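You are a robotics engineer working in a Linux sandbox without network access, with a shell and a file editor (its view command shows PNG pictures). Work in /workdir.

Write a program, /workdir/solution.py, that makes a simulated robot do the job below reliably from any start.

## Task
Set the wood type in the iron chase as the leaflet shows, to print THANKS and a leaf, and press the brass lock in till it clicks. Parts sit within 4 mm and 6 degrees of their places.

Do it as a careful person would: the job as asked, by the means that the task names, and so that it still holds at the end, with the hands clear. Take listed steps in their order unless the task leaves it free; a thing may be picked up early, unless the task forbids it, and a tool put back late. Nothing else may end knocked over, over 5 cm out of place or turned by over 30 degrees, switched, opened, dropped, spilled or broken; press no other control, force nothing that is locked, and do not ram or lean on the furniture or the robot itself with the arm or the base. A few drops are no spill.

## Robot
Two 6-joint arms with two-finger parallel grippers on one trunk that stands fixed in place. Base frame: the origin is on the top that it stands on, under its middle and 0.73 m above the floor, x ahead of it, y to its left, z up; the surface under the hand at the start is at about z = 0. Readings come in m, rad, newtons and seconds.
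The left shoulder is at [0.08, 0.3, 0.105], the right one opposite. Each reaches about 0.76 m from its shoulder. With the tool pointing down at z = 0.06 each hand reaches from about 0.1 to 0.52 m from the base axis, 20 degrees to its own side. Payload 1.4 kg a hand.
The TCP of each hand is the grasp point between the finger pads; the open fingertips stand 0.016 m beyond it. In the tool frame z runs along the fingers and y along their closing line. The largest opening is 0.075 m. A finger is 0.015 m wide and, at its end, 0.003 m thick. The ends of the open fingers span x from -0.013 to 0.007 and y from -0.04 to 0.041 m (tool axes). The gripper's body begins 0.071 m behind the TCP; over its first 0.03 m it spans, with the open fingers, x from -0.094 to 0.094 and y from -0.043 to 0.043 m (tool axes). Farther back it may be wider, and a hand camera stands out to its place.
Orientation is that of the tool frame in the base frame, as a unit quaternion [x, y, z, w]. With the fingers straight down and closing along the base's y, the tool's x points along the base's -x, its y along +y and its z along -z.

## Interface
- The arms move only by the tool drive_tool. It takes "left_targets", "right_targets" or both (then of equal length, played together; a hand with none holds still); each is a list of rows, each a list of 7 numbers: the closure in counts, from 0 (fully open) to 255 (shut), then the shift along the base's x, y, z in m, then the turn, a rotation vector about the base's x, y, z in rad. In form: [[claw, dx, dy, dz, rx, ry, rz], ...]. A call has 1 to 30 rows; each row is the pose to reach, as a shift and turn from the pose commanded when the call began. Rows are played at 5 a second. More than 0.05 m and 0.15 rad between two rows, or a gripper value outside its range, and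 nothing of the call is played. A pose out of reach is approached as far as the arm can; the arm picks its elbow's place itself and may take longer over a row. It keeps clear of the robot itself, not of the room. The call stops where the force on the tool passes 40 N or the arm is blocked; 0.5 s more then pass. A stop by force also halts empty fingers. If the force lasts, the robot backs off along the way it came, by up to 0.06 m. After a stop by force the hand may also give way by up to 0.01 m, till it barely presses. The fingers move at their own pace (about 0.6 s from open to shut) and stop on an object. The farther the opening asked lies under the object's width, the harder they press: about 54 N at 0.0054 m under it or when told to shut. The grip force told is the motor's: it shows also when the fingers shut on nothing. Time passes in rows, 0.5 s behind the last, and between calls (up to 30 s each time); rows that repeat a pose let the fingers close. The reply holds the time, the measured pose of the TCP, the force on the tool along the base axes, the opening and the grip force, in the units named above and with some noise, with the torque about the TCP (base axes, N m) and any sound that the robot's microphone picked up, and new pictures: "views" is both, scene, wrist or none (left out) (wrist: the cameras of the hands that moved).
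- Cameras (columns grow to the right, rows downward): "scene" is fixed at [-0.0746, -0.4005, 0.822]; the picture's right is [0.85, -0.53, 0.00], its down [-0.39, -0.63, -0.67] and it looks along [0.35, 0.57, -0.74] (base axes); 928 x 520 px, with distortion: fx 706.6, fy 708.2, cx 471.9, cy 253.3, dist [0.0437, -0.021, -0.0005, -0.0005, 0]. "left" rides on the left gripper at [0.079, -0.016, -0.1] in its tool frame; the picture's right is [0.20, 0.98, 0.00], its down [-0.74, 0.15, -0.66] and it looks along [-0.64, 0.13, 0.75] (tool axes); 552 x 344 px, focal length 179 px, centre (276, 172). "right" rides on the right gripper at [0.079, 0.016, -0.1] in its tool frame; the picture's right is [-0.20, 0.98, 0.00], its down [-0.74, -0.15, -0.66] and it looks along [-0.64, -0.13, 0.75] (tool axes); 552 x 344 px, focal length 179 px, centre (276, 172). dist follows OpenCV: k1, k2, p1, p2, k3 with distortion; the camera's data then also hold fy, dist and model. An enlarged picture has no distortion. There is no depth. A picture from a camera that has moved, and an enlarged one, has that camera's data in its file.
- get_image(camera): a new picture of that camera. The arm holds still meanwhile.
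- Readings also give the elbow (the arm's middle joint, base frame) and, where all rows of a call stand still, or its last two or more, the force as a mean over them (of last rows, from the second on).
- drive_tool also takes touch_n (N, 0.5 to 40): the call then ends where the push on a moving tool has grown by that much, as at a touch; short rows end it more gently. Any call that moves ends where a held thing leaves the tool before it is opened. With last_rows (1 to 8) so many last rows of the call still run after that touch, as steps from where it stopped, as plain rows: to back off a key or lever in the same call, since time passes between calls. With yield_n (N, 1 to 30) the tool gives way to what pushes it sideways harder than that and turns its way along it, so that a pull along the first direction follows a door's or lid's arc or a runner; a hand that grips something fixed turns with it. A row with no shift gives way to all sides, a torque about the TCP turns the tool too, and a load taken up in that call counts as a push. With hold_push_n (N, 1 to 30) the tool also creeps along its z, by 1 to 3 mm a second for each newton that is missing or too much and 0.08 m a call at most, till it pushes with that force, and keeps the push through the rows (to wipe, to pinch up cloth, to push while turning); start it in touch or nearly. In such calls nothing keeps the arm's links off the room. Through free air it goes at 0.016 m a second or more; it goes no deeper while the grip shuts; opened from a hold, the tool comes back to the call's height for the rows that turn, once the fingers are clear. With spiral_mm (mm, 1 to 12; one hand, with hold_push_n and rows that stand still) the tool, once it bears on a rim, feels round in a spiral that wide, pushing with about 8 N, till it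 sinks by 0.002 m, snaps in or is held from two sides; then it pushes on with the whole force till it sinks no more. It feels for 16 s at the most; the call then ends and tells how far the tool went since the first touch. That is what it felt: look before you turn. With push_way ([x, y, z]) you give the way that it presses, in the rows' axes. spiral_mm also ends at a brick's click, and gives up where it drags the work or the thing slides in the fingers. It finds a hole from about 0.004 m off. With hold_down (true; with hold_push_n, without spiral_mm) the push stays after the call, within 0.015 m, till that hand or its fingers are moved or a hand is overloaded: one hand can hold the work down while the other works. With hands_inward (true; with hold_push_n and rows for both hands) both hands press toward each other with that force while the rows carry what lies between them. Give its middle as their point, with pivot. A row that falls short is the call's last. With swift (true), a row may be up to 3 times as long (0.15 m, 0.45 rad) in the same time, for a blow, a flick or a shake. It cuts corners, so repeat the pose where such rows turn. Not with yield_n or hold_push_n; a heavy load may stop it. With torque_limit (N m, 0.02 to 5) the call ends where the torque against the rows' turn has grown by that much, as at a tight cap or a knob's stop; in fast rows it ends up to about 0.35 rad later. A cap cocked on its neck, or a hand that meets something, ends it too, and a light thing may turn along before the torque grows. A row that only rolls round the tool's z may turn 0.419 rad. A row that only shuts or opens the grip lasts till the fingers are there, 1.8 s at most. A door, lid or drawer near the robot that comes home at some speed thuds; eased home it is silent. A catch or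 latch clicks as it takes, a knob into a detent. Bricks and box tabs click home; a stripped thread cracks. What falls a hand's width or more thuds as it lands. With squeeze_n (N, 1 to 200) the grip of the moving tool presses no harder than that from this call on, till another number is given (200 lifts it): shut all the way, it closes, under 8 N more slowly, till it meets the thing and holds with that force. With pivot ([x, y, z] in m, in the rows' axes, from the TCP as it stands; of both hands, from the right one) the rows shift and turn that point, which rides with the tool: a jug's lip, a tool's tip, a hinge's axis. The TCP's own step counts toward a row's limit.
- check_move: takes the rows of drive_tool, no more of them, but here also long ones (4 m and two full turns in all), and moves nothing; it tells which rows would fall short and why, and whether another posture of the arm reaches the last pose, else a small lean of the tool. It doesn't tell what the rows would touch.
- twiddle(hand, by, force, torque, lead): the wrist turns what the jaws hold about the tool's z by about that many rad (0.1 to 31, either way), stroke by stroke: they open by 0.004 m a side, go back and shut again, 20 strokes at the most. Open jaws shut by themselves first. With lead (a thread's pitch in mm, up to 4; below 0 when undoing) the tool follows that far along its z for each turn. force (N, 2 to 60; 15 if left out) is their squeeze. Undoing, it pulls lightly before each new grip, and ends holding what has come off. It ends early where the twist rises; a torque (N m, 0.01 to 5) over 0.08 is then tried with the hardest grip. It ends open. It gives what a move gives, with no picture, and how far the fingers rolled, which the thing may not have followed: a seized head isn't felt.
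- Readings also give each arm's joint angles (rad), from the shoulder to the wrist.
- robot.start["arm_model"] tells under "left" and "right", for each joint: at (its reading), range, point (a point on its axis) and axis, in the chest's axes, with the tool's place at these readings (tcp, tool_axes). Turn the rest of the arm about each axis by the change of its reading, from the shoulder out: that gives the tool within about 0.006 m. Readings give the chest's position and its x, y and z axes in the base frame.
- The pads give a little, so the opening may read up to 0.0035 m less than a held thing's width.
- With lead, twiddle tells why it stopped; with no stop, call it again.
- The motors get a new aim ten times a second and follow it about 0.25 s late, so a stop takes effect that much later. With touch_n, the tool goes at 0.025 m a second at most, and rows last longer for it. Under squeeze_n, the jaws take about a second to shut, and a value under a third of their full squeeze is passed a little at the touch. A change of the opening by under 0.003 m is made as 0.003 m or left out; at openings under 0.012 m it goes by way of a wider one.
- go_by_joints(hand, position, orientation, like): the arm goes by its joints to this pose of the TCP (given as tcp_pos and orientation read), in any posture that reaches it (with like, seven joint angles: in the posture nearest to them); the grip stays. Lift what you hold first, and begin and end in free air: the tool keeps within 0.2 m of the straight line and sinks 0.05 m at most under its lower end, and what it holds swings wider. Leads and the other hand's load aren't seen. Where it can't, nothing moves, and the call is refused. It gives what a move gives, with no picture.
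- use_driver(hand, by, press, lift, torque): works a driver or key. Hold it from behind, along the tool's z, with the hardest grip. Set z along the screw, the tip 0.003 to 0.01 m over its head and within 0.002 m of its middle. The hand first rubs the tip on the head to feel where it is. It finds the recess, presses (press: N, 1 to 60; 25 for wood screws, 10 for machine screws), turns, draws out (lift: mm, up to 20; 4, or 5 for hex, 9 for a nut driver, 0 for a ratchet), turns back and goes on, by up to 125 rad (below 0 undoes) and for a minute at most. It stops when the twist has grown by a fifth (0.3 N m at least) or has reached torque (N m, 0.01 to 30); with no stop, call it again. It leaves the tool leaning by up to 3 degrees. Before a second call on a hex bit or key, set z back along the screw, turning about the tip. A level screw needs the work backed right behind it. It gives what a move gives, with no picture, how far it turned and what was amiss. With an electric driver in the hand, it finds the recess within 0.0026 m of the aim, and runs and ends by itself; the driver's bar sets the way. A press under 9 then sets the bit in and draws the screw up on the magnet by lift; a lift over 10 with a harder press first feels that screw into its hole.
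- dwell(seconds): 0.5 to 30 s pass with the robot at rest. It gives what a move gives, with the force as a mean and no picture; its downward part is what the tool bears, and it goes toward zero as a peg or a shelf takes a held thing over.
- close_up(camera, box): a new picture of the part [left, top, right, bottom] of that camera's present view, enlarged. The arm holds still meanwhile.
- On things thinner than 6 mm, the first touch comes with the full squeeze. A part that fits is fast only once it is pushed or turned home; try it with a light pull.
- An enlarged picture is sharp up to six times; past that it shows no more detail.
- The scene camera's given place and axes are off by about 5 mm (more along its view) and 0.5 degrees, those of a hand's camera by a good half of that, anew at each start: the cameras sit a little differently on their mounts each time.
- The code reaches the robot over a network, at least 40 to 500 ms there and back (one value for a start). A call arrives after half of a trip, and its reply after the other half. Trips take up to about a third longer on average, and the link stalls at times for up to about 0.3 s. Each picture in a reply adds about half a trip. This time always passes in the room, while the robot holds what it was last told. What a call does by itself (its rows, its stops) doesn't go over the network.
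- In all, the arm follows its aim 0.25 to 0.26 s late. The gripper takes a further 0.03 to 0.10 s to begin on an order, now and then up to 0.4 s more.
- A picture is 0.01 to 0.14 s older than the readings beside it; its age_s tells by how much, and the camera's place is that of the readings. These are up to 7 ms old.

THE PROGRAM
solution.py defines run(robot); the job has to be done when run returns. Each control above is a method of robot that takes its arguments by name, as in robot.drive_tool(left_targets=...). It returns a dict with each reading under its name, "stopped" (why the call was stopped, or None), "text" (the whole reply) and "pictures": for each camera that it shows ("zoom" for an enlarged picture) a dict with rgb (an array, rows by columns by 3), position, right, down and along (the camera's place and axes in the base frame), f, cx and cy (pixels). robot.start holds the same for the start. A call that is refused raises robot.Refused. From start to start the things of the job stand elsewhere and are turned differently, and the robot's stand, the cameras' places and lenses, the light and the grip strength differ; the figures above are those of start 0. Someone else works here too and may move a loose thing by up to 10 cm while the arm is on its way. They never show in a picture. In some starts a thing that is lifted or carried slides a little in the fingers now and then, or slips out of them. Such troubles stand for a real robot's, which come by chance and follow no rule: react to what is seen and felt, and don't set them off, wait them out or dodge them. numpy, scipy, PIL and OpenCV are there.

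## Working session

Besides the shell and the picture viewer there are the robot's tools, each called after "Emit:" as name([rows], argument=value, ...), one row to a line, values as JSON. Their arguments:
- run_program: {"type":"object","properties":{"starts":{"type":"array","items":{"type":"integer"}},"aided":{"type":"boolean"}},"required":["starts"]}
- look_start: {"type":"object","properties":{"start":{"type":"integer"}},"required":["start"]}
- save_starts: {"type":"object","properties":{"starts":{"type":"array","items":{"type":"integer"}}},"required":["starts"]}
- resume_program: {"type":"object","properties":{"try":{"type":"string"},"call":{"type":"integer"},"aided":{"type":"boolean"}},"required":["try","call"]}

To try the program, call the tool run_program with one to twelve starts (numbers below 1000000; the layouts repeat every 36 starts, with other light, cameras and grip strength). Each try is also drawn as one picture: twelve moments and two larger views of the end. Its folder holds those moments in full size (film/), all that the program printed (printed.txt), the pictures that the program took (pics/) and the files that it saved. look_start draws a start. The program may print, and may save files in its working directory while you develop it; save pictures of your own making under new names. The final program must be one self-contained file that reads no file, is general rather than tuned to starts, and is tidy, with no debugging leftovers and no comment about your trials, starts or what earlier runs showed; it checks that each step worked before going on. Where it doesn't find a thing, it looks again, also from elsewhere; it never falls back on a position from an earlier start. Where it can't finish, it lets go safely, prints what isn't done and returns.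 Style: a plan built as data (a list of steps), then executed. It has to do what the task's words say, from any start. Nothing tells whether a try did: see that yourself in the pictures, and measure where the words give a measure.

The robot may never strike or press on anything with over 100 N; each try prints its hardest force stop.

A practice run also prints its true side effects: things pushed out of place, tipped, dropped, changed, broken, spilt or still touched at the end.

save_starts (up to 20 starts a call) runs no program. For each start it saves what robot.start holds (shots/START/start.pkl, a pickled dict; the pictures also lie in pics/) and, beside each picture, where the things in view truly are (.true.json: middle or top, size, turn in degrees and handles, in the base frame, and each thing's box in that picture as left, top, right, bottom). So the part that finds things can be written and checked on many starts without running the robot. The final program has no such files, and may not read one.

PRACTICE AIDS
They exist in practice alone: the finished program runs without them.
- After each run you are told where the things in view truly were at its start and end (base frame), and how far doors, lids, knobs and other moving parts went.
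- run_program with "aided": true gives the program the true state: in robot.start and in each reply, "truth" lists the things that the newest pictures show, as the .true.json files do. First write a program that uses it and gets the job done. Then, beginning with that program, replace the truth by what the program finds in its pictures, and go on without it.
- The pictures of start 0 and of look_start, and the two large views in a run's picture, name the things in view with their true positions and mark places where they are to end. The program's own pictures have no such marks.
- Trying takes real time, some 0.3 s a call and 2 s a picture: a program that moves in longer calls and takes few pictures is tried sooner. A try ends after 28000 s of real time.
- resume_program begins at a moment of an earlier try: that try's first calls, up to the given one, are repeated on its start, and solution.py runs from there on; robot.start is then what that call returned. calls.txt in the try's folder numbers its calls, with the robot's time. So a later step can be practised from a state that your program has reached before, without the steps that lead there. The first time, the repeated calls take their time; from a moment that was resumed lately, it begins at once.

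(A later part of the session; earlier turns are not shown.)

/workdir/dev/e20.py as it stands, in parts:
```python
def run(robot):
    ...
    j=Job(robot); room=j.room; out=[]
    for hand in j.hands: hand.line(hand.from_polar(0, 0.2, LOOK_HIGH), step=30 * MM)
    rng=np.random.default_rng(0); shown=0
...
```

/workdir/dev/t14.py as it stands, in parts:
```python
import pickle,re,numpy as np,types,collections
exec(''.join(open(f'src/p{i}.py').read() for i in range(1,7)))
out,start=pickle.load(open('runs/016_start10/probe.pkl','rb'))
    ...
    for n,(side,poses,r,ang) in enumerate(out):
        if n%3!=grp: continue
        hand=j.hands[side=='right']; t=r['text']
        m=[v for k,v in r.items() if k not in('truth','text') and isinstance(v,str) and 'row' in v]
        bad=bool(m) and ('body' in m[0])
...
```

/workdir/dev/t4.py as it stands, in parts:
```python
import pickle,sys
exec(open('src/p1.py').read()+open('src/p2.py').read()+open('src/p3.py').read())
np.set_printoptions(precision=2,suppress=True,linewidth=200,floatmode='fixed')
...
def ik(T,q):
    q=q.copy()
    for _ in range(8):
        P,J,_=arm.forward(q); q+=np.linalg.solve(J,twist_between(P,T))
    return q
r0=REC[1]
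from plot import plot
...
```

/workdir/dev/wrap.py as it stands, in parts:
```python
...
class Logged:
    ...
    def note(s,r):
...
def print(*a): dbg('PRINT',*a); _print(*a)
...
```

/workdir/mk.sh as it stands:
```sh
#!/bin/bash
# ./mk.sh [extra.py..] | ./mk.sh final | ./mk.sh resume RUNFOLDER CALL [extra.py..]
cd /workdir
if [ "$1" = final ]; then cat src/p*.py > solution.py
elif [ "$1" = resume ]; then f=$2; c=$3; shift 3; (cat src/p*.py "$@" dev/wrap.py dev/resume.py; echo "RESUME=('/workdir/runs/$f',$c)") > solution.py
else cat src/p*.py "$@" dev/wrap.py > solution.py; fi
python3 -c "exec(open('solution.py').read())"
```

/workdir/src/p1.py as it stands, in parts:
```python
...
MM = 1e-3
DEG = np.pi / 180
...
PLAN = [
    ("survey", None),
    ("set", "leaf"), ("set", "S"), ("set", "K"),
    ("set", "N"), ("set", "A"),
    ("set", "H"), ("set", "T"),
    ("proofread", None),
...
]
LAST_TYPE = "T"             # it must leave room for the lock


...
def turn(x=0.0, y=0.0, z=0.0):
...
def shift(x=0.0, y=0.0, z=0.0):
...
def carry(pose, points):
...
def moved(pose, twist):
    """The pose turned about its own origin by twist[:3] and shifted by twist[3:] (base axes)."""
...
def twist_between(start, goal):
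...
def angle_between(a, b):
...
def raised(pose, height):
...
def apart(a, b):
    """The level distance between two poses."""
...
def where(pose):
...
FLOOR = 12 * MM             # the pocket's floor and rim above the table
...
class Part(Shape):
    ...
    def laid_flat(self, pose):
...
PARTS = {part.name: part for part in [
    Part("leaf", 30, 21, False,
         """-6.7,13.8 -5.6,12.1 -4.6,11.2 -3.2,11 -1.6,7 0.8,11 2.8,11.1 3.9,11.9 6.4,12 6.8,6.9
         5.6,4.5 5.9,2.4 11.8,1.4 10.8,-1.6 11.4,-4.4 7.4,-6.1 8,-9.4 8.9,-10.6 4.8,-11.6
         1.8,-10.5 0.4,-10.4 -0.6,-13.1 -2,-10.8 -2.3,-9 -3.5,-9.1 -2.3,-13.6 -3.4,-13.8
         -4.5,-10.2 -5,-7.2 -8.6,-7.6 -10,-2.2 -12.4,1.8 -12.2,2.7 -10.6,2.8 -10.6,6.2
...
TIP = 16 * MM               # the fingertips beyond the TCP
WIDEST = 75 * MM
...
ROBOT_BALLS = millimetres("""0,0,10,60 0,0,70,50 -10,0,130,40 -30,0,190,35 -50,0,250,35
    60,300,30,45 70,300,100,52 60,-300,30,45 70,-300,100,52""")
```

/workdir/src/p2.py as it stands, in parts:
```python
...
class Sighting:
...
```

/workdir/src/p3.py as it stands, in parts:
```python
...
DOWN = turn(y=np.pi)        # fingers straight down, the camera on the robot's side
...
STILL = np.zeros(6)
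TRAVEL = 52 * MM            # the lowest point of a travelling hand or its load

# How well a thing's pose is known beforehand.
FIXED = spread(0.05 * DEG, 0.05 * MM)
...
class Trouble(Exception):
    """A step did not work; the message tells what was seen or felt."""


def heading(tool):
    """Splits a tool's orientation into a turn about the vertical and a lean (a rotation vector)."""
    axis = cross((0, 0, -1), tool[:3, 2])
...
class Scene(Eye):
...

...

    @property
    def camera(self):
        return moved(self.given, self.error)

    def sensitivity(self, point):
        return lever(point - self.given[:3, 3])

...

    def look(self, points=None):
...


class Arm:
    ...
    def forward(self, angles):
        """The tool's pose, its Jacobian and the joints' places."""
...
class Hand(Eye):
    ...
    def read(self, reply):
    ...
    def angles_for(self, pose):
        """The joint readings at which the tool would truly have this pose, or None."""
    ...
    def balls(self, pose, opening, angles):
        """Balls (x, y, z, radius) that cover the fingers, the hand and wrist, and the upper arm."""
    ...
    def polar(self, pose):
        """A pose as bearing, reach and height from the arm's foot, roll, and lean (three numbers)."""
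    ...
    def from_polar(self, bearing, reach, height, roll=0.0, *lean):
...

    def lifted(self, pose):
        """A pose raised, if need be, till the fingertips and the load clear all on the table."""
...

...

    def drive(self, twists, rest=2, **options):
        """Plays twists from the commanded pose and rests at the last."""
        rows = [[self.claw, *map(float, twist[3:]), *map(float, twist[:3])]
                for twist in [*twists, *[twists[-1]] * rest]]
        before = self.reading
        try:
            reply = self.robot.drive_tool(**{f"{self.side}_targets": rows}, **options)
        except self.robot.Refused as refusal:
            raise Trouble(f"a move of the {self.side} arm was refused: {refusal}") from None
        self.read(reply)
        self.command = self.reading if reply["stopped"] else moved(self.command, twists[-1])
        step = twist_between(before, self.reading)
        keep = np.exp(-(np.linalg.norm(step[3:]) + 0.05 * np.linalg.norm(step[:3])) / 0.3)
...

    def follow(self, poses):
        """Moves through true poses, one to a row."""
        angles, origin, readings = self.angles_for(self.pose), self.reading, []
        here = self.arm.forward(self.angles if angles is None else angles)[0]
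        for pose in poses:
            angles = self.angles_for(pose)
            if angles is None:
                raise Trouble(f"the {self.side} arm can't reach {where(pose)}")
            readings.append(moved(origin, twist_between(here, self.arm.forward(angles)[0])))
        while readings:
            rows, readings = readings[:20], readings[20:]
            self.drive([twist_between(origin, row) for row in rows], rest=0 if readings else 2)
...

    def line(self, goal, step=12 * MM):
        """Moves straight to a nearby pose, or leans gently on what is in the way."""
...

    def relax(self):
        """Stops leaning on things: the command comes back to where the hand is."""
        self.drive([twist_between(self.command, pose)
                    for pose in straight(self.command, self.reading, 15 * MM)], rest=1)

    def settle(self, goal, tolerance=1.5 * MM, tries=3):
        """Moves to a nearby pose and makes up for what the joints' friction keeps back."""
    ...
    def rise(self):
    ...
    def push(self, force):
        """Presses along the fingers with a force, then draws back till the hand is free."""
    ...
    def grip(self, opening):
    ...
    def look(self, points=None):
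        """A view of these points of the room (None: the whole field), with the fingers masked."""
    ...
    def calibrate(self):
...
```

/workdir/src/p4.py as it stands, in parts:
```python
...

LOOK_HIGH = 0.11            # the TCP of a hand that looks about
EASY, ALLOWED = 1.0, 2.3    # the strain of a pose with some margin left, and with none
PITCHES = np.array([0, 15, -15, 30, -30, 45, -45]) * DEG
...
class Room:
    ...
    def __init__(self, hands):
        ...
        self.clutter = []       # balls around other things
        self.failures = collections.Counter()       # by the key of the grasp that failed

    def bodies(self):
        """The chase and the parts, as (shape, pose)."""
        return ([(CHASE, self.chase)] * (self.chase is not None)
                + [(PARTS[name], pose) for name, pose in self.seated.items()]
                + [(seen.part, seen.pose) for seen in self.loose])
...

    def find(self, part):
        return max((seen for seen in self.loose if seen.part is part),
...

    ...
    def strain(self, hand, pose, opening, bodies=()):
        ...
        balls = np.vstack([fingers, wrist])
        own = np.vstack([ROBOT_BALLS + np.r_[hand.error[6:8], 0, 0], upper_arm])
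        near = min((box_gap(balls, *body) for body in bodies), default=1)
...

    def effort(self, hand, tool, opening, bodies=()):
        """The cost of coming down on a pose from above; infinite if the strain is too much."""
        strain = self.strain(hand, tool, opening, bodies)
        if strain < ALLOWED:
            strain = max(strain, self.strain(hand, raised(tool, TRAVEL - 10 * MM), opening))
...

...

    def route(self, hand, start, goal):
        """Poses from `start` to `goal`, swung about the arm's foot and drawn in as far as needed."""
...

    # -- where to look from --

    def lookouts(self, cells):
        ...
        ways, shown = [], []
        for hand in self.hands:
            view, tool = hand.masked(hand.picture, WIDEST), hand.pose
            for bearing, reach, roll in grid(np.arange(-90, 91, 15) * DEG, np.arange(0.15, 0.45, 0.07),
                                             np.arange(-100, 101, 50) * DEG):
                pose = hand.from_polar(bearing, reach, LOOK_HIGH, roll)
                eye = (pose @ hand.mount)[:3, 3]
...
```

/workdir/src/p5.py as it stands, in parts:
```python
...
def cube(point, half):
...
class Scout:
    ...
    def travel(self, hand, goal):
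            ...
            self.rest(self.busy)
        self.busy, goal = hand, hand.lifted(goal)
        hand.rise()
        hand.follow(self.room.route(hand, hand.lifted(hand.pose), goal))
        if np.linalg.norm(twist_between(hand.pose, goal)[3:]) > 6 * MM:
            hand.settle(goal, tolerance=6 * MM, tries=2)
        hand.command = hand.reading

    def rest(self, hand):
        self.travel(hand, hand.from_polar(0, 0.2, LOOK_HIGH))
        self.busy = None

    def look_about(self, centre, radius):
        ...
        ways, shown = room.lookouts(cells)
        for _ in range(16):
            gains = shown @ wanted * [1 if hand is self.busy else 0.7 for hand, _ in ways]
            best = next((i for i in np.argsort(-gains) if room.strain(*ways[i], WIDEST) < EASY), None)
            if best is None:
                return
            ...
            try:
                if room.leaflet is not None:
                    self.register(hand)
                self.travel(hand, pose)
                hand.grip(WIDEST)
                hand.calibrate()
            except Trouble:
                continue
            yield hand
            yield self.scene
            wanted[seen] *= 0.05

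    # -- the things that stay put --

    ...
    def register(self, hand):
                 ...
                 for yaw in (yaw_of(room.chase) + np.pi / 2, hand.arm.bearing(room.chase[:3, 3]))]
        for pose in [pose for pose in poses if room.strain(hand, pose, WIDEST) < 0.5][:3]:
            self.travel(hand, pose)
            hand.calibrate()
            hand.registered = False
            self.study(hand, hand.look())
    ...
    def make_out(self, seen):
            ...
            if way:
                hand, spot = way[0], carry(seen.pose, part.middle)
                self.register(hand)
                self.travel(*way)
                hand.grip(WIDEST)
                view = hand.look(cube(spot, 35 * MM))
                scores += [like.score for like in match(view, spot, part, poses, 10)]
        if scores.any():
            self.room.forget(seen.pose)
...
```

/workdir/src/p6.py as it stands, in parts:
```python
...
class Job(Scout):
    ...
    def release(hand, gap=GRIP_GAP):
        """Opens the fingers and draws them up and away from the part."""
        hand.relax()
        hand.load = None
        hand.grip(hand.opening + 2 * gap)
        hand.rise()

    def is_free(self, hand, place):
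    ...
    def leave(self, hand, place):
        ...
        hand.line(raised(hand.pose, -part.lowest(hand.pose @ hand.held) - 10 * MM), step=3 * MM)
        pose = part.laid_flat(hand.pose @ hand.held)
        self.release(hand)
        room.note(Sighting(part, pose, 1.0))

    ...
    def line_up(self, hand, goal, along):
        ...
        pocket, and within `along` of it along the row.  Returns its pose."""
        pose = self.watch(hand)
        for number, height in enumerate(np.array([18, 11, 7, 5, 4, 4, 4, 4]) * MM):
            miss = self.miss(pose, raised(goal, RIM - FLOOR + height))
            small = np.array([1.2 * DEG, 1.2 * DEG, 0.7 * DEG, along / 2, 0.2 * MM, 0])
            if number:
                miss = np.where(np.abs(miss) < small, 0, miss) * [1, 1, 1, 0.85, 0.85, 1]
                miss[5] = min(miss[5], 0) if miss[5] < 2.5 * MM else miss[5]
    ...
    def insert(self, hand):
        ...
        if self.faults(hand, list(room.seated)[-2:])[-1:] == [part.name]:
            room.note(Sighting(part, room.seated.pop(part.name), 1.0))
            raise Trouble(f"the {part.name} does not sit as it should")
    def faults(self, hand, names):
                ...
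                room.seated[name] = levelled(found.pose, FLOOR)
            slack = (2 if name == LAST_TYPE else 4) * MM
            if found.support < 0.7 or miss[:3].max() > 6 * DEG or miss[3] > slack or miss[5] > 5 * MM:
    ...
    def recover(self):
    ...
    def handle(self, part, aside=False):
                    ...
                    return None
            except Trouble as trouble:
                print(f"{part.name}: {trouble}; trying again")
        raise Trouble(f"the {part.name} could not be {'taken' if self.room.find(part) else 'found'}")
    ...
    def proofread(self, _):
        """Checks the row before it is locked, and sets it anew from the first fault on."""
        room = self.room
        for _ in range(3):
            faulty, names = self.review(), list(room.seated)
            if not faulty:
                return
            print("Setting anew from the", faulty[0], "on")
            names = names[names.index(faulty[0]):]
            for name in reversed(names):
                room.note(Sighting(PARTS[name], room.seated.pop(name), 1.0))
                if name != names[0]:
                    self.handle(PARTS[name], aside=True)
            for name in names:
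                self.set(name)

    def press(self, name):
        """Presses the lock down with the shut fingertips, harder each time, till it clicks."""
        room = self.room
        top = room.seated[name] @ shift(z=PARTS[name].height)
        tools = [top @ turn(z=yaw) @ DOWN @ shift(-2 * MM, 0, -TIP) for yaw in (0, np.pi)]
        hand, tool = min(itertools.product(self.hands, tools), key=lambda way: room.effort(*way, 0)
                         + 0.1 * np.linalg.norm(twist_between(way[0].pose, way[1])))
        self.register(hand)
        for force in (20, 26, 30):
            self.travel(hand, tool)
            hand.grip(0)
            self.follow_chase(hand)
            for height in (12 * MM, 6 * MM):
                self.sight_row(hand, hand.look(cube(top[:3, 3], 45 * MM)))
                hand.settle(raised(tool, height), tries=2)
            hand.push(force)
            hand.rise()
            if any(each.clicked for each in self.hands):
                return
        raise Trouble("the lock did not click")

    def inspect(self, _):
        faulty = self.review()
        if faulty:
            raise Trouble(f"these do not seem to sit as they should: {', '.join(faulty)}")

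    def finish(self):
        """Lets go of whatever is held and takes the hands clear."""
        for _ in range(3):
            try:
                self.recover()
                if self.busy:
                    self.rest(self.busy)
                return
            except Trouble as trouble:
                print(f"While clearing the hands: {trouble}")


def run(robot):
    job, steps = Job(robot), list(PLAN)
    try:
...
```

```bash
cd /workdir && python3 - <<'E'
import re
def sub(f,a,b,n=1):
    s=open(f).read(); assert s.count(a)>=1,(f,a); assert n==0 or s.count(a)==n,(f,a,s.count(a)); open(f,'w').write(s.replace(a,b))
p3,p4,p5,p6=(f'src/p{i}.py' for i in (3,4,5,6))
sub(p3,'''    def drive(self, twists, rest=2, **options):
        """Plays twists from the commanded pose and rests at the last."""
        rows = [[self.claw, *map(float, twist[3:]), *map(float, twist[:3])]
                for twist in [*twists, *[twists[-1]] * rest]]
        before = self.reading
        try:
            reply = self.robot.drive_tool(**{f"{self.side}_targets": rows}, **options)
        except self.robot.Refused as refusal:
            raise Trouble(f"a move of the {self.side} arm was refused: {refusal}") from None
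        self.read(reply)
        self.command = self.reading if reply["stopped"] else moved(self.command, twists[-1])
''','''    def send(self, control, twists, **options):
        """Calls a control with rows for this hand; returns the reply and whether all is in reach."""
        rows = [[self.claw, *map(float, twist[3:]), *map(float, twist[:3])] for twist in twists]
        try:
            reply = control(**{f"{self.side}_targets": rows}, **options)
        except self.robot.Refused as refusal:
            raise Trouble(f"a move of the {self.side} arm was refused: {refusal}") from None
        return reply, not any("out of reach" in key or "fall short" in key for key in reply)

    def drive(self, twists, rest=2, **options):
        """Plays twists from the commanded pose and rests at the last."""
        before = self.reading
        reply, reached = self.send(self.robot.drive_tool, twists + twists[-1:] * rest, **options)
        self.read(reply)
        played = reached and not reply["stopped"]
        self.command = moved(self.command, twists[-1]) if played else self.reading
''')
sub(p3,'''    def follow(self, poses):
        """Moves through true poses, one to a row."""
        angles, origin, readings = self.angles_for(self.pose), self.reading, []
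        here = self.arm.forward(self.angles if angles is None else angles)[0]
        for pose in poses:
            angles = self.angles_for(pose)
            if angles is None:
                raise Trouble(f"the {self.side} arm can't reach {where(pose)}")
            readings.append(moved(origin, twist_between(here, self.arm.forward(angles)[0])))
        while readings:
''','''    def readings_for(self, poses):
        """What the tool would read at these true poses."""
        angles, readings = self.angles_for(self.pose), []
        here = self.arm.forward(self.angles if angles is None else angles)[0]
        for pose in poses:
            angles = self.angles_for(pose)
            if angles is None:
                raise Trouble(f"the {self.side} arm can't reach {where(pose)}")
            readings.append(moved(self.reading, twist_between(here, self.arm.forward(angles)[0])))
        return readings

    def can_follow(self, poses):
        """Asks the robot whether it could move through these true poses."""
        poses = poses[::-1][::len(poses) // 25 + 1][::-1]
        twists = [twist_between(self.reading, row) for row in self.readings_for(poses)]
        return self.send(self.robot.check_move, twists)[1]

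    def follow(self, poses):
        """Moves through true poses, one to a row."""
        origin, readings = self.reading, self.readings_for(poses)
        while readings:
''')
sub(p3,'''    def relax(self):
        """Stops leaning on things: the command comes back to where the hand is."""
        self.drive([twist_between(self.command, pose)
''','''    def relax(self, share=1.0):
        """Leans less on things: the command comes back by a share toward where the hand is."""
        self.drive([share * twist_between(self.command, pose)
''')
sub(p3,'''    def lifted(self, pose):''','''    @property
    def home(self):
        """The resting pose."""
        return self.from_polar(0, 0.2, LOOK_HIGH)

    def lifted(self, pose):''')
sub(p4,'''LOOK_HIGH = 0.11            # the TCP of a hand that looks about
''','')
sub(p3,'''TRAVEL = 52 * MM            # the lowest point of a travelling hand or its load
''','''TRAVEL = 52 * MM            # the lowest point of a travelling hand or its load
LOOK_HIGH = 0.11            # the TCP of a hand that rests or looks about
''')
sub(p4,'''        self.failures = collections.Counter()       # by the key of the grasp that failed
''','''        self.failures = collections.Counter()       # by the key of the grasp that failed
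        self.barred = []        # (hand, pose) that the robot would not go to
        self.robot_balls = {    # for each hand the rest of the robot, with the other arm at home
            hand: np.vstack([ROBOT_BALLS, *other.balls(other.home, WIDEST, other.angles_for(other.home))])
            for hand, other in (hands, hands[::-1])}
''')
sub(p4,"own = np.vstack([ROBOT_BALLS + np.r_[hand.error[6:8], 0, 0], upper_arm])","own = np.vstack([self.robot_balls[hand] + np.r_[hand.error[6:8], 0, 0], upper_arm])")
sub(p4,'''        strain = self.strain(hand, tool, opening, bodies)
        if strain < ALLOWED:''','''        if any(other is hand and apart(pose, tool) < 15 * MM and angle_between(pose, tool) < 8 * DEG
               for other, pose in self.barred):
            return np.inf
        strain = self.strain(hand, tool, opening, bodies)
        if strain < ALLOWED:''')
s=open(p4).read()
a=s.index('    def route(self'); b=s.index('    # -- where to look from --')
s=s[:a]+'''    def routes(self, hand, start, goal):
        """Yields ways from `start` to `goal`, the better first: poses swung about the arm's foot
        and drawn in more or less."""
        ends, others = [hand.polar(start), hand.polar(goal)], []
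        for low, high in ((0, 1), (0.2, 0.36), (0.24, 0.3), (0.24, 0.24), (0.19, 0.19), (0.3, 0.3)):
            turning = [np.r_[end[0], np.clip(end[1], low, high), end[2:]] for end in ends]
            stops, poses = [ends[0], *turning, ends[1]], []
            for a, b in zip(stops, stops[1:]):
                change = np.abs(b - a)
                swing = abs(b[0] + b[3] - a[0] - a[3]) + change[0] / 2 + np.linalg.norm(change[4:])
                length = np.linalg.norm(change[:3] * [max(a[1], b[1]), 1, 1])
                count = int(np.ceil(max(swing / 0.12, length / 0.032)))
                poses += [hand.from_polar(*(a + (b - a) * (i + 1) / count)) for i in range(count)]
            poses = [hand.lifted(pose) for pose in poses or [goal]]
            strains = [self.strain(hand, pose, hand.opening) for pose in [start, *poses[::-2]]]
            if max(strains) < min(max(strains[:2]) + 0.15, 1.5 * ALLOWED + 2 * strains[0]):
                yield poses
            elif max(strains) < 1.5 * ALLOWED + 2 * strains[0]:
                others.append((max(strains), poses))
        yield from (poses for _, poses in sorted(others, key=lambda other: other[0]))

'''+s[b:]
open(p4,'w').write(s)
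sub(p5,'''        self.busy, goal = hand, hand.lifted(goal)
        hand.rise()
        hand.follow(self.room.route(hand, hand.lifted(hand.pose), goal))
        if np.linalg.norm(twist_between(hand.pose, goal)[3:]) > 6 * MM:
            hand.settle(goal, tolerance=6 * MM, tries=2)
        hand.command = hand.reading

    def rest(self, hand):
        self.travel(hand, hand.from_polar(0, 0.2, LOOK_HIGH))
''','''        self.busy, above = hand, hand.lifted(goal)
        hand.rise()
        routes = self.room.routes(hand, hand.lifted(hand.pose), above)
        route = next((poses for poses in routes if hand.can_follow([*poses, goal])), None)
        if route is None:
            self.room.barred.append((hand, goal))
            raise Trouble(f"the {hand.side} hand has no clear way to {where(goal)}")
        hand.follow(route)
        if np.linalg.norm(twist_between(hand.pose, above)[3:]) > 6 * MM:
            hand.settle(above, tolerance=6 * MM, tries=2)
        hand.command = hand.reading

    def rest(self, hand):
        self.travel(hand, hand.home)
''')
sub(p5,"hand.line(hand.from_polar(0, 0.2, LOOK_HIGH), step=30 * MM)","hand.line(hand.home, step=30 * MM)")
sub(p6,'''        self.register(hand)
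        self.travel(hand, pose @ grasp.tool)
        hand.calibrate()
''','''        self.register(hand)
        hand.grip(grasp.opening)
        self.travel(hand, pose @ grasp.tool)
        hand.calibrate()
''')
sub(p6,'''        hand.relax()
        hand.load = None
        hand.grip(hand.opening + 2 * gap)
        hand.rise()''','''        hand.load = None
        hand.grip(hand.opening + 2 * gap)
        hand.relax()
        hand.rise()''')
sub(p6,'''        pose = part.laid_flat(hand.pose @ hand.held)
        self.release(hand)''','''        pose = part.laid_flat(hand.pose @ hand.held)
        hand.relax()
        self.release(hand)''')
sub(p6,'''            self.watch(hand)
            hand.relax()
        self.nudge(hand, (0, 0, 0, 0, 0, FLOOR - 5 * MM - (hand.pose @ hand.held)[2, 3]))
        self.watch(hand)
''','''            self.watch(hand)
            hand.relax(0.3)
        self.nudge(hand, (0, 0, 0, 0, 0, FLOOR - 5 * MM - (hand.pose @ hand.held)[2, 3]))
        self.watch(hand)
        hand.relax(0.4)
''')
E
./mk.sh; grep -n "def line" -A8 src/p3.py
```

```text
279:    def line(self, goal, step=12 * MM):
280-        """Moves straight to a nearby pose, or leans gently on what is in the way."""
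281-        self.follow(straight(self.pose, goal, step))
282-        if np.linalg.norm(twist_between(self.reading, self.command)[3:]) > 30 * MM:
283-            self.relax()
284-            raise Trouble(f"something holds the {self.side} hand back")
285-
286-    def relax(self, share=1.0):
287-        """Leans less on things: the command comes back by a share toward where the hand is."""
```

```bash
cd /workdir && python3 - <<'E'
def sub(f,a,b,n=1):
    s=open(f).read(); assert s.count(a)>=1,(f,a); assert n==0 or s.count(a)==n,(f,a,s.count(a)); open(f,'w').write(s.replace(a,b))
p3,p4,p5,p6=(f'src/p{i}.py' for i in (3,4,5,6))
s=open(p6).read()
a=s.index('    def press(self, name):'); 
s=s[:a]+'''    def press(self, name):
        """Presses the lock down with the shut fingertips, harder each time, till it clicks."""
        room = self.room
        for force in (20, 26, 30):
            if name not in room.seated:
                self.set(name)
            top = room.seated[name] @ shift(z=PARTS[name].height)
            tools = [top @ turn(z=yaw) @ DOWN @ shift(-2 * MM, 0, -TIP) for yaw in (0, np.pi)]
            hand, tool = min(itertools.product(self.hands, tools), key=lambda way: room.effort(*way, 0)
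                             + 0.1 * np.linalg.norm(twist_between(way[0].pose, way[1])))
            self.register(hand)
            self.travel(hand, tool)
            hand.grip(0)
            self.follow_chase(hand)
            for height in (12 * MM, 6 * MM):
                self.sight_row(hand, hand.look(cube(top[:3, 3], 45 * MM)))
                hand.settle(raised(tool, height), tries=2)
            hand.push(force)
            hand.rise()
            if any(each.clicked for each in self.hands):
                return
            if name in self.review():
                room.unseat(name)
        raise Trouble("the lock did not click")

    def inspect(self, _):
        """Looks the finished row over."""
        faulty = self.review()
        if faulty:
            raise Trouble(f"these do not seem to sit as they should: {', '.join(faulty)}")

    def perform(self, action, name):
        """Does a step of the plan, with two more tries if there is trouble."""
        for tries_left in (2, 1, 0):
            try:
                self.recover()
                return getattr(self, action)(name)
            except MISHAPS as trouble:
                if not tries_left:
                    raise
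                print(f"{action}: {trouble}; trying again")

    def finish(self):
        """Lets go of whatever is held and takes the hands clear."""
        for _ in range(4):
            try:
                self.recover()
                if self.busy:
                    self.rest(self.busy)
                return
            except MISHAPS as trouble:
                print(f"While clearing the hands: {trouble}")


def run(robot):
    job, steps = Job(robot), list(PLAN)
    try:
        while steps:
            job.perform(*steps[0])
            steps.pop(0)
        print("The type is set and the lock has clicked home.")
    except MISHAPS as trouble:
        left = ", ".join(" ".join(filter(None, step)) for step in steps)
        print(f"Stopped: {trouble}. Not done: {left}.")
    finally:
        job.finish()
'''
open(p6,'w').write(s)
sub(p3,'''    """A step did not work; the message tells what was seen or felt."""
''','''    """A step did not work; the message tells what was seen or felt."""


MISHAPS = (Trouble, np.linalg.LinAlgError, cv2.error)
''')
sub(p6,"        for _ in range(16):\n            try:\n                self.recover()\n                pose = self.fetch(part)","        for _ in range(8):\n            try:\n                self.recover()\n                pose = self.fetch(part)")
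sub(p6,'''            except Trouble as trouble:
                print(f"{part.name}: {trouble}; trying again")''','''            except MISHAPS as trouble:
                print(f"{part.name}: {trouble}; trying again")''')
sub(p6,"room.note(Sighting(part, room.seated.pop(part.name), 1.0))","room.unseat(part.name)")
sub(p6,"room.note(Sighting(PARTS[name], room.seated.pop(name), 1.0))","room.unseat(name)")
sub(p4,'''    def find(self, part):''','''    def unseat(self, name):
        """Counts a part in the chase as a loose one again."""
        self.note(Sighting(PARTS[name], self.seated.pop(name), 1.0))

    def find(self, part):''')
sub(p6,'''        """Checks the row before it is locked, and sets it anew from the first fault on."""
        room = self.room
        for _ in range(3):
            faulty, names = self.review(), list(room.seated)
            if not faulty:
                return
            print("Setting anew from the", faulty[0], "on")
            names = names[names.index(faulty[0]):]
            for name in reversed(names):
                room.unseat(name)
                if name != names[0]:
                    self.handle(PARTS[name], aside=True)
            for name in names:
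                self.set(name)
''','''        """Checks the row before it is locked, and sets it anew from the first fault on."""
        room = self.room
        for _ in range(3):
            for name in ROW:
                if name not in room.seated:
                    self.set(name)
            faulty = self.review()
            if not faulty:
                return
            print("Setting anew from the", faulty[0], "on")
            for name in reversed(ROW[ROW.index(faulty[0]):]):
                room.unseat(name)
                if name != faulty[0]:
                    self.handle(PARTS[name], aside=True)
        raise Trouble("the row will not come right")
''')
sub('src/p1.py','''LAST_TYPE = "T"             # it must leave room for the lock
''','''ROW = [name for action, name in PLAN if action == "set" and name != "lock"]
''')
sub(p6,"slack = (2 if name == LAST_TYPE else 4) * MM","slack = (2 if name == ROW[-1] else 4) * MM      # the last must leave room for the lock")
sub(p5,'''        for hand in self.hands:
            hand.line(hand.home, step=30 * MM)
            hand.calibrate()
''','''        for hand in self.hands:
            if hand is not self.busy:
                hand.line(hand.home, step=30 * MM)
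                hand.calibrate()
''')
sub(p5,'''        for pose in [pose for pose in poses if room.strain(hand, pose, WIDEST) < 0.5][:3]:
            self.travel(hand, pose)
''','''        for pose in [pose for pose in poses if room.strain(hand, pose, WIDEST) < 0.5][:3]:
            if not self.arrives(hand, pose):
                continue
''')
sub(p5,'''    def rest(self, hand):''','''    def arrives(self, hand, lookout):
        """Takes an open hand to a place to look from; returns whether it got there."""
        try:
            self.travel(hand, lookout)
        except Trouble:
            return False
        hand.grip(WIDEST)
        hand.calibrate()
        return True

    def rest(self, hand):''')
sub(p5,'''                continue
            hand.calibrate()
            hand.registered = False''','''                continue
            hand.registered = False''')
sub(p5,'''            try:
                if room.leaflet is not None:
                    self.register(hand)
                self.travel(hand, pose)
                hand.grip(WIDEST)
                hand.calibrate()
            except Trouble:
                continue
            yield hand
            yield self.scene
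            wanted[seen] *= 0.05
''','''            if room.leaflet is not None:
                self.register(hand)
            if self.arrives(hand, pose):
                yield hand
                yield self.scene
                wanted[seen] *= 0.05
''')
sub(p5,'''            if way:
                hand, spot = way[0], carry(seen.pose, part.middle)
                self.register(hand)
                self.travel(*way)
                hand.grip(WIDEST)
                view = hand.look(cube(spot, 35 * MM))
''','''            if way:
                self.register(way[0])
            if way and self.arrives(*way):
                spot = carry(seen.pose, part.middle)
                view = way[0].look(cube(spot, 35 * MM))
''')
E
./mk.sh
```

```text
(no output)
```

Emit:
run_program(starts=[10,13,14,15], aided=true)

```text
start 10: the program ran to its end; ended at 740 s after 431 calls; force stops 0; side effects: none; picture: runs/017_start10/film.png
truly, at the start (base frame, m): leaf block middle [0.061, 0.65, 0.012], turned 7.0 degrees; letter s block middle [0.367, 0.486, 0.012], turned 115.0 degrees; letter k block middle [0.218, 0.451, 0.012], turned -155.0 degrees; letter n block middle [0.311, 0.35, 0.012], turned 19.0 degrees; letter a block middle [0.326, 0.229, 0.012], turned -111.0 degrees; letter h block middle [0.366, 0.635, 0.012], turned -44.0 degrees; letter t block middle [0.169, 0.622, 0.012], turned 142.0 degrees; leaf pane middle [0.43, -0.264, 0.01], turned -93.0 degrees; leaf pane middle [0.295, -0.276, 0.01], turned 38.0 degrees; leaf pane middle [0.429, 0.172, 0.01], turned 134.0 degrees; leaf pane middle [0.295, 0.165, 0.01], turned 91.0 degrees; thanks type leaflet middle [0.539, 0.491, 0.133], turned -79.0 degrees; leaf pane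 middle [0.194, -0.258, 0.01], turned -94.0 degrees; leaf pane middle [0.43, 0.093, 0.01], turned 35.0 degrees; leaf pane middle [0.315, 0.093, 0.01], turned -165.0 degrees; leaf frame middle [0.31, -0.092, 0.006], turned -90.0 degrees
truly, at the end (base frame, m): leaf block middle [0.29, 0.59, 0.024], turned -90.0 degrees; letter s block middle [0.29, 0.565, 0.024], turned 90.0 degrees; letter k block middle [0.29, 0.544, 0.024], turned -90.0 degrees; letter n block middle [0.29, 0.521, 0.024], turned 90.0 degrees; letter a block middle [0.29, 0.496, 0.024], turned -90.0 degrees; letter h block middle [0.29, 0.472, 0.024], turned -90.0 degrees; letter t block middle [0.29, 0.449, 0.024], turned -90.0 degrees; brass lock middle [0.128, 0.251, 0.011], turned -158.0 degrees; leaf pane middle [0.295, -0.276, 0.01], turned 38.0 degrees; leaf pane middle [0.194, -0.258, 0.01], turned -94.0 degrees; leaf pane middle [0.295, 0.165, 0.01], turned 91.0 degrees; leaf pane middle [0.187, 0.159, 0.01], turned 89.0 degrees; leaf pane middle [0.43, -0.264, 0.01], turned -93.0 degrees; iron chase middle [0.29, 0.51, 0.012], turned -90.0 degrees; leaf frame middle [0.31, -0.092, 0.006], turned -90.0 degrees; large silicone mat middle [0.31, -0.09, 0.001], turned -90.0 degrees
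T: the T does not sit as it should; trying again
lock: the left hand has no clear way to (0.123, 0.240, 0.027); trying again
lock: something holds the left hand back; trying again
lock: something holds the left hand back; trying again
lock: the lock lies otherwise than it seemed; trying again
lock: there is no free place to put the lock down; trying again
lock: there is no free place to put the lock down; trying again
lock: there is no free place to put the lock down; trying again
lock: there is no free place to put the lock down; trying again
set: the lock could not be taken; trying again
lock: there is no free place to put the lock down; trying again
lock: there is no free place to put the lock down; trying again
lock: there is no free place to put the lock down; trying again
lock: there is no free place to put the lock down; trying again
lock: there is no free place to put the lock down; trying again
lock: there is no free place to put the lock down; trying again
lock: there is no free place to put the lock down; trying again
lock: there is no free place to put the lock down; trying again
set: the lock could not be taken; trying again
lock: there is no free place to put the lock down; trying again
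lock: there is no free place to put the lock down; trying again
lock: there is no free place to put the lock down; trying again
lock: there is no free place to put the lock down; trying again
lock: there is no free place to put the lock down; trying again
lock: there is no free place to put the lock down; trying again
lock: there is no free place to put the lock down; trying again
lock: there is no free place to put the lock down; trying again
Stopped: the lock could not be taken. Not done: set lock, press lock, inspect.

start 13: the program ran to its end; ended at 491 s after 428 calls; force stops 0; side effects: none; picture: runs/017_start13/film.png
truly, at the start (base frame, m): leaf block middle [0.218, 0.193, 0.012], turned -178.0 degrees; letter s block middle [0.161, 0.246, 0.012], turned 90.0 degrees; letter k block middle [0.2, 0.349, 0.012], turned 134.0 degrees; letter n block middle [0.292, 0.095, 0.012], turned -142.0 degrees; letter a block middle [0.256, 0.295, 0.012], turned 150.0 degrees; letter h block middle [0.424, 0.515, 0.012], turned -122.0 degrees; letter t block middle [0.199, 0.45, 0.012], turned -53.0 degrees; brass lock middle [0.393, 0.094, 0.011], turned 167.0 degrees; iron chase middle [0.34, 0.26, 0.012], turned -90.0 degrees; leaf frame middle [0.36, -0.342, 0.006], turned -90.0 degrees; large silicone mat middle [0.36, -0.34, 0.001], turned -90.0 degrees; leaf pane middle [0.365, -0.157, 0.01], turned -165.0 degrees; thanks type leaflet middle [0.595, 0.28, 0.133], turned -80.0 degrees; leaf pane middle [0.48, -0.157, 0.01], turned 35.0 degrees; leaf pane middle [0.25, -0.179, 0.01], turned 74.0 degrees; leaf pane middle [0.345, -0.085, 0.01], turned 91.0 degrees
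truly, at the end (base frame, m): leaf block middle [0.34, 0.34, 0.024], turned -90.0 degrees; letter s block middle [0.341, 0.315, 0.024], turned -90.0 degrees; letter k block middle [0.34, 0.294, 0.024], turned -90.0 degrees; letter n block middle [0.34, 0.271, 0.024], turned 90.0 degrees; letter a block middle [0.34, 0.246, 0.024], turned -90.0 degrees; letter h block middle [0.34, 0.222, 0.024], turned 90.0 degrees; letter t block middle [0.341, 0.2, 0.024], turned -90.0 degrees; brass lock middle [0.34, 0.176, 0.023], turned 90.0 degrees; iron chase middle [0.34, 0.26, 0.012], turned -90.0 degrees; leaf frame middle [0.36, -0.342, 0.006], turned -90.0 degrees; large silicone mat middle [0.36, -0.34, 0.001], turned -90.0 degrees; leaf pane middle [0.25, -0.179, 0.01], turned 74.0 degrees; leaf pane middle [0.365, -0.157, 0.01], turned -165.0 degrees; leaf pane middle [0.244, -0.508, 0.01], turned -94.0 degrees; leaf pane middle [0.237, -0.091, 0.01], turned 89.0 degrees; leaf pane middle [0.345, -0.526, 0.01], turned 38.0 degrees
S: the left hand has no clear way to (0.160, 0.255, 0.027); trying again
S: the left hand has no clear way to (0.160, 0.252, 0.028); trying again
K: the left hand has no clear way to (0.199, 0.360, 0.027); trying again
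The type is set and the lock has clicked home.

start 14: the program ran to its end; ended at 492 s after 458 calls; force stops 0; side effects: none; picture: runs/017_start14/film.png
truly, at the start (base frame, m): leaf block middle [0.232, 0.373, 0.012], turned -20.0 degrees; letter s block middle [0.363, -0.018, 0.012], turned 102.0 degrees; letter k block middle [0.247, 0.276, 0.012], turned 1.0 degrees; letter n block middle [0.135, -0.101, 0.012], turned 81.0 degrees; letter a block middle [0.299, -0.047, 0.012], turned 56.0 degrees; letter h block middle [0.378, 0.332, 0.012], turned 37.0 degrees; letter t block middle [0.264, -0.103, 0.012], turned -161.0 degrees; brass lock middle [0.243, 0.087, 0.011], turned -134.0 degrees; leaf pane middle [0.365, -0.257, 0.01], turned -165.0 degrees; leaf pane middle [0.48, -0.257, 0.01], turned 35.0 degrees; leaf pane middle [0.345, -0.185, 0.01], turned 91.0 degrees; iron chase middle [0.34, 0.16, 0.012], turned -90.0 degrees; leaf pane middle [0.479, -0.178, 0.01], turned 134.0 degrees; leaf pane middle [0.25, -0.279, 0.01], turned 74.0 degrees; large silicone mat middle [0.36, -0.44, 0.001], turned -90.0 degrees; leaf frame middle [0.36, -0.442, 0.006], turned -90.0 degrees
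truly, at the end (base frame, m): leaf block middle [0.34, 0.24, 0.024], turned -90.0 degrees; letter s block middle [0.341, 0.215, 0.024], turned 90.0 degrees; letter k block middle [0.341, 0.194, 0.024], turned -90.0 degrees; letter n block middle [0.341, 0.171, 0.024], turned 90.0 degrees; letter a block middle [0.341, 0.146, 0.024], turned -90.0 degrees; letter h block middle [0.341, 0.122, 0.024], turned -90.0 degrees; letter t block middle [0.34, 0.1, 0.024], turned -90.0 degrees; brass lock middle [0.34, 0.076, 0.023], turned -90.0 degrees; leaf pane middle [0.25, -0.279, 0.01], turned 74.0 degrees; leaf pane middle [0.237, -0.191, 0.01], turned 89.0 degrees; leaf pane middle [0.365, -0.257, 0.01], turned -165.0 degrees; leaf pane middle [0.345, -0.185, 0.01], turned 91.0 degrees; iron chase middle [0.34, 0.16, 0.012], turned -90.0 degrees; leaf frame middle [0.36, -0.442, 0.006], turned -90.0 degrees; large silicone mat middle [0.36, -0.44, 0.001], turned -90.0 degrees; leaf pane middle [0.48, -0.257, 0.01], turned 35.0 degrees
leaf: the leaf is no longer at (0.232, 0.378, 0.000); trying again
lock: the left hand has no clear way to (0.243, 0.090, 0.026); trying again
The type is set and the lock has clicked home.

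start 15: the program ran to its end; ended at 476 s after 398 calls; force stops 0; side effects: none; picture: runs/017_start15/film.png
truly, at the start (base frame, m): leaf block middle [0.221, 0.117, 0.012], turned -103.0 degrees; letter s block middle [0.304, 0.004, 0.012], turned 41.0 degrees; letter k block middle [0.239, 0.266, 0.012], turned 145.0 degrees; letter n block middle [0.176, -0.001, 0.012], turned -145.0 degrees; letter a block middle [0.233, -0.071, 0.012], turned -143.0 degrees; letter h block middle [0.351, 0.31, 0.012], turned 123.0 degrees; letter t block middle [0.114, 0.151, 0.012], turned 32.0 degrees; brass lock middle [0.13, 0.079, 0.011], turned 95.0 degrees; leaf pane middle [0.365, -0.257, 0.01], turned -165.0 degrees; leaf pane middle [0.48, -0.257, 0.01], turned 35.0 degrees; leaf pane middle [0.345, -0.185, 0.01], turned 91.0 degrees; leaf pane middle [0.479, -0.178, 0.01], turned 134.0 degrees; iron chase middle [0.34, 0.16, 0.012], turned -90.0 degrees; leaf pane middle [0.25, -0.279, 0.01], turned 74.0 degrees; large silicone mat middle [0.36, -0.44, 0.001], turned -90.0 degrees; leaf frame middle [0.36, -0.442, 0.006], turned -90.0 degrees
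truly, at the end (base frame, m): leaf block middle [0.34, 0.24, 0.024], turned -90.0 degrees; letter s block middle [0.341, 0.215, 0.024], turned -90.0 degrees; letter k block middle [0.341, 0.194, 0.024], turned -90.0 degrees; letter n block middle [0.341, 0.171, 0.024], turned 90.0 degrees; letter a block middle [0.341, 0.146, 0.024], turned -90.0 degrees; letter h block middle [0.34, 0.122, 0.024], turned 90.0 degrees; letter t block middle [0.34, 0.1, 0.024], turned -89.0 degrees; brass lock middle [0.34, 0.076, 0.023], turned 89.0 degrees; leaf pane middle [0.25, -0.279, 0.01], turned 74.0 degrees; leaf pane middle [0.237, -0.191, 0.01], turned 89.0 degrees; leaf pane middle [0.365, -0.257, 0.01], turned -165.0 degrees; leaf pane middle [0.345, -0.185, 0.01], turned 91.0 degrees; iron chase middle [0.34, 0.16, 0.012], turned -90.0 degrees; leaf frame middle [0.36, -0.442, 0.006], turned -90.0 degrees; large silicone mat middle [0.36, -0.44, 0.001], turned -90.0 degrees; leaf pane middle [0.48, -0.257, 0.01], turned 35.0 degrees
The type is set and the lock has clicked home.
```

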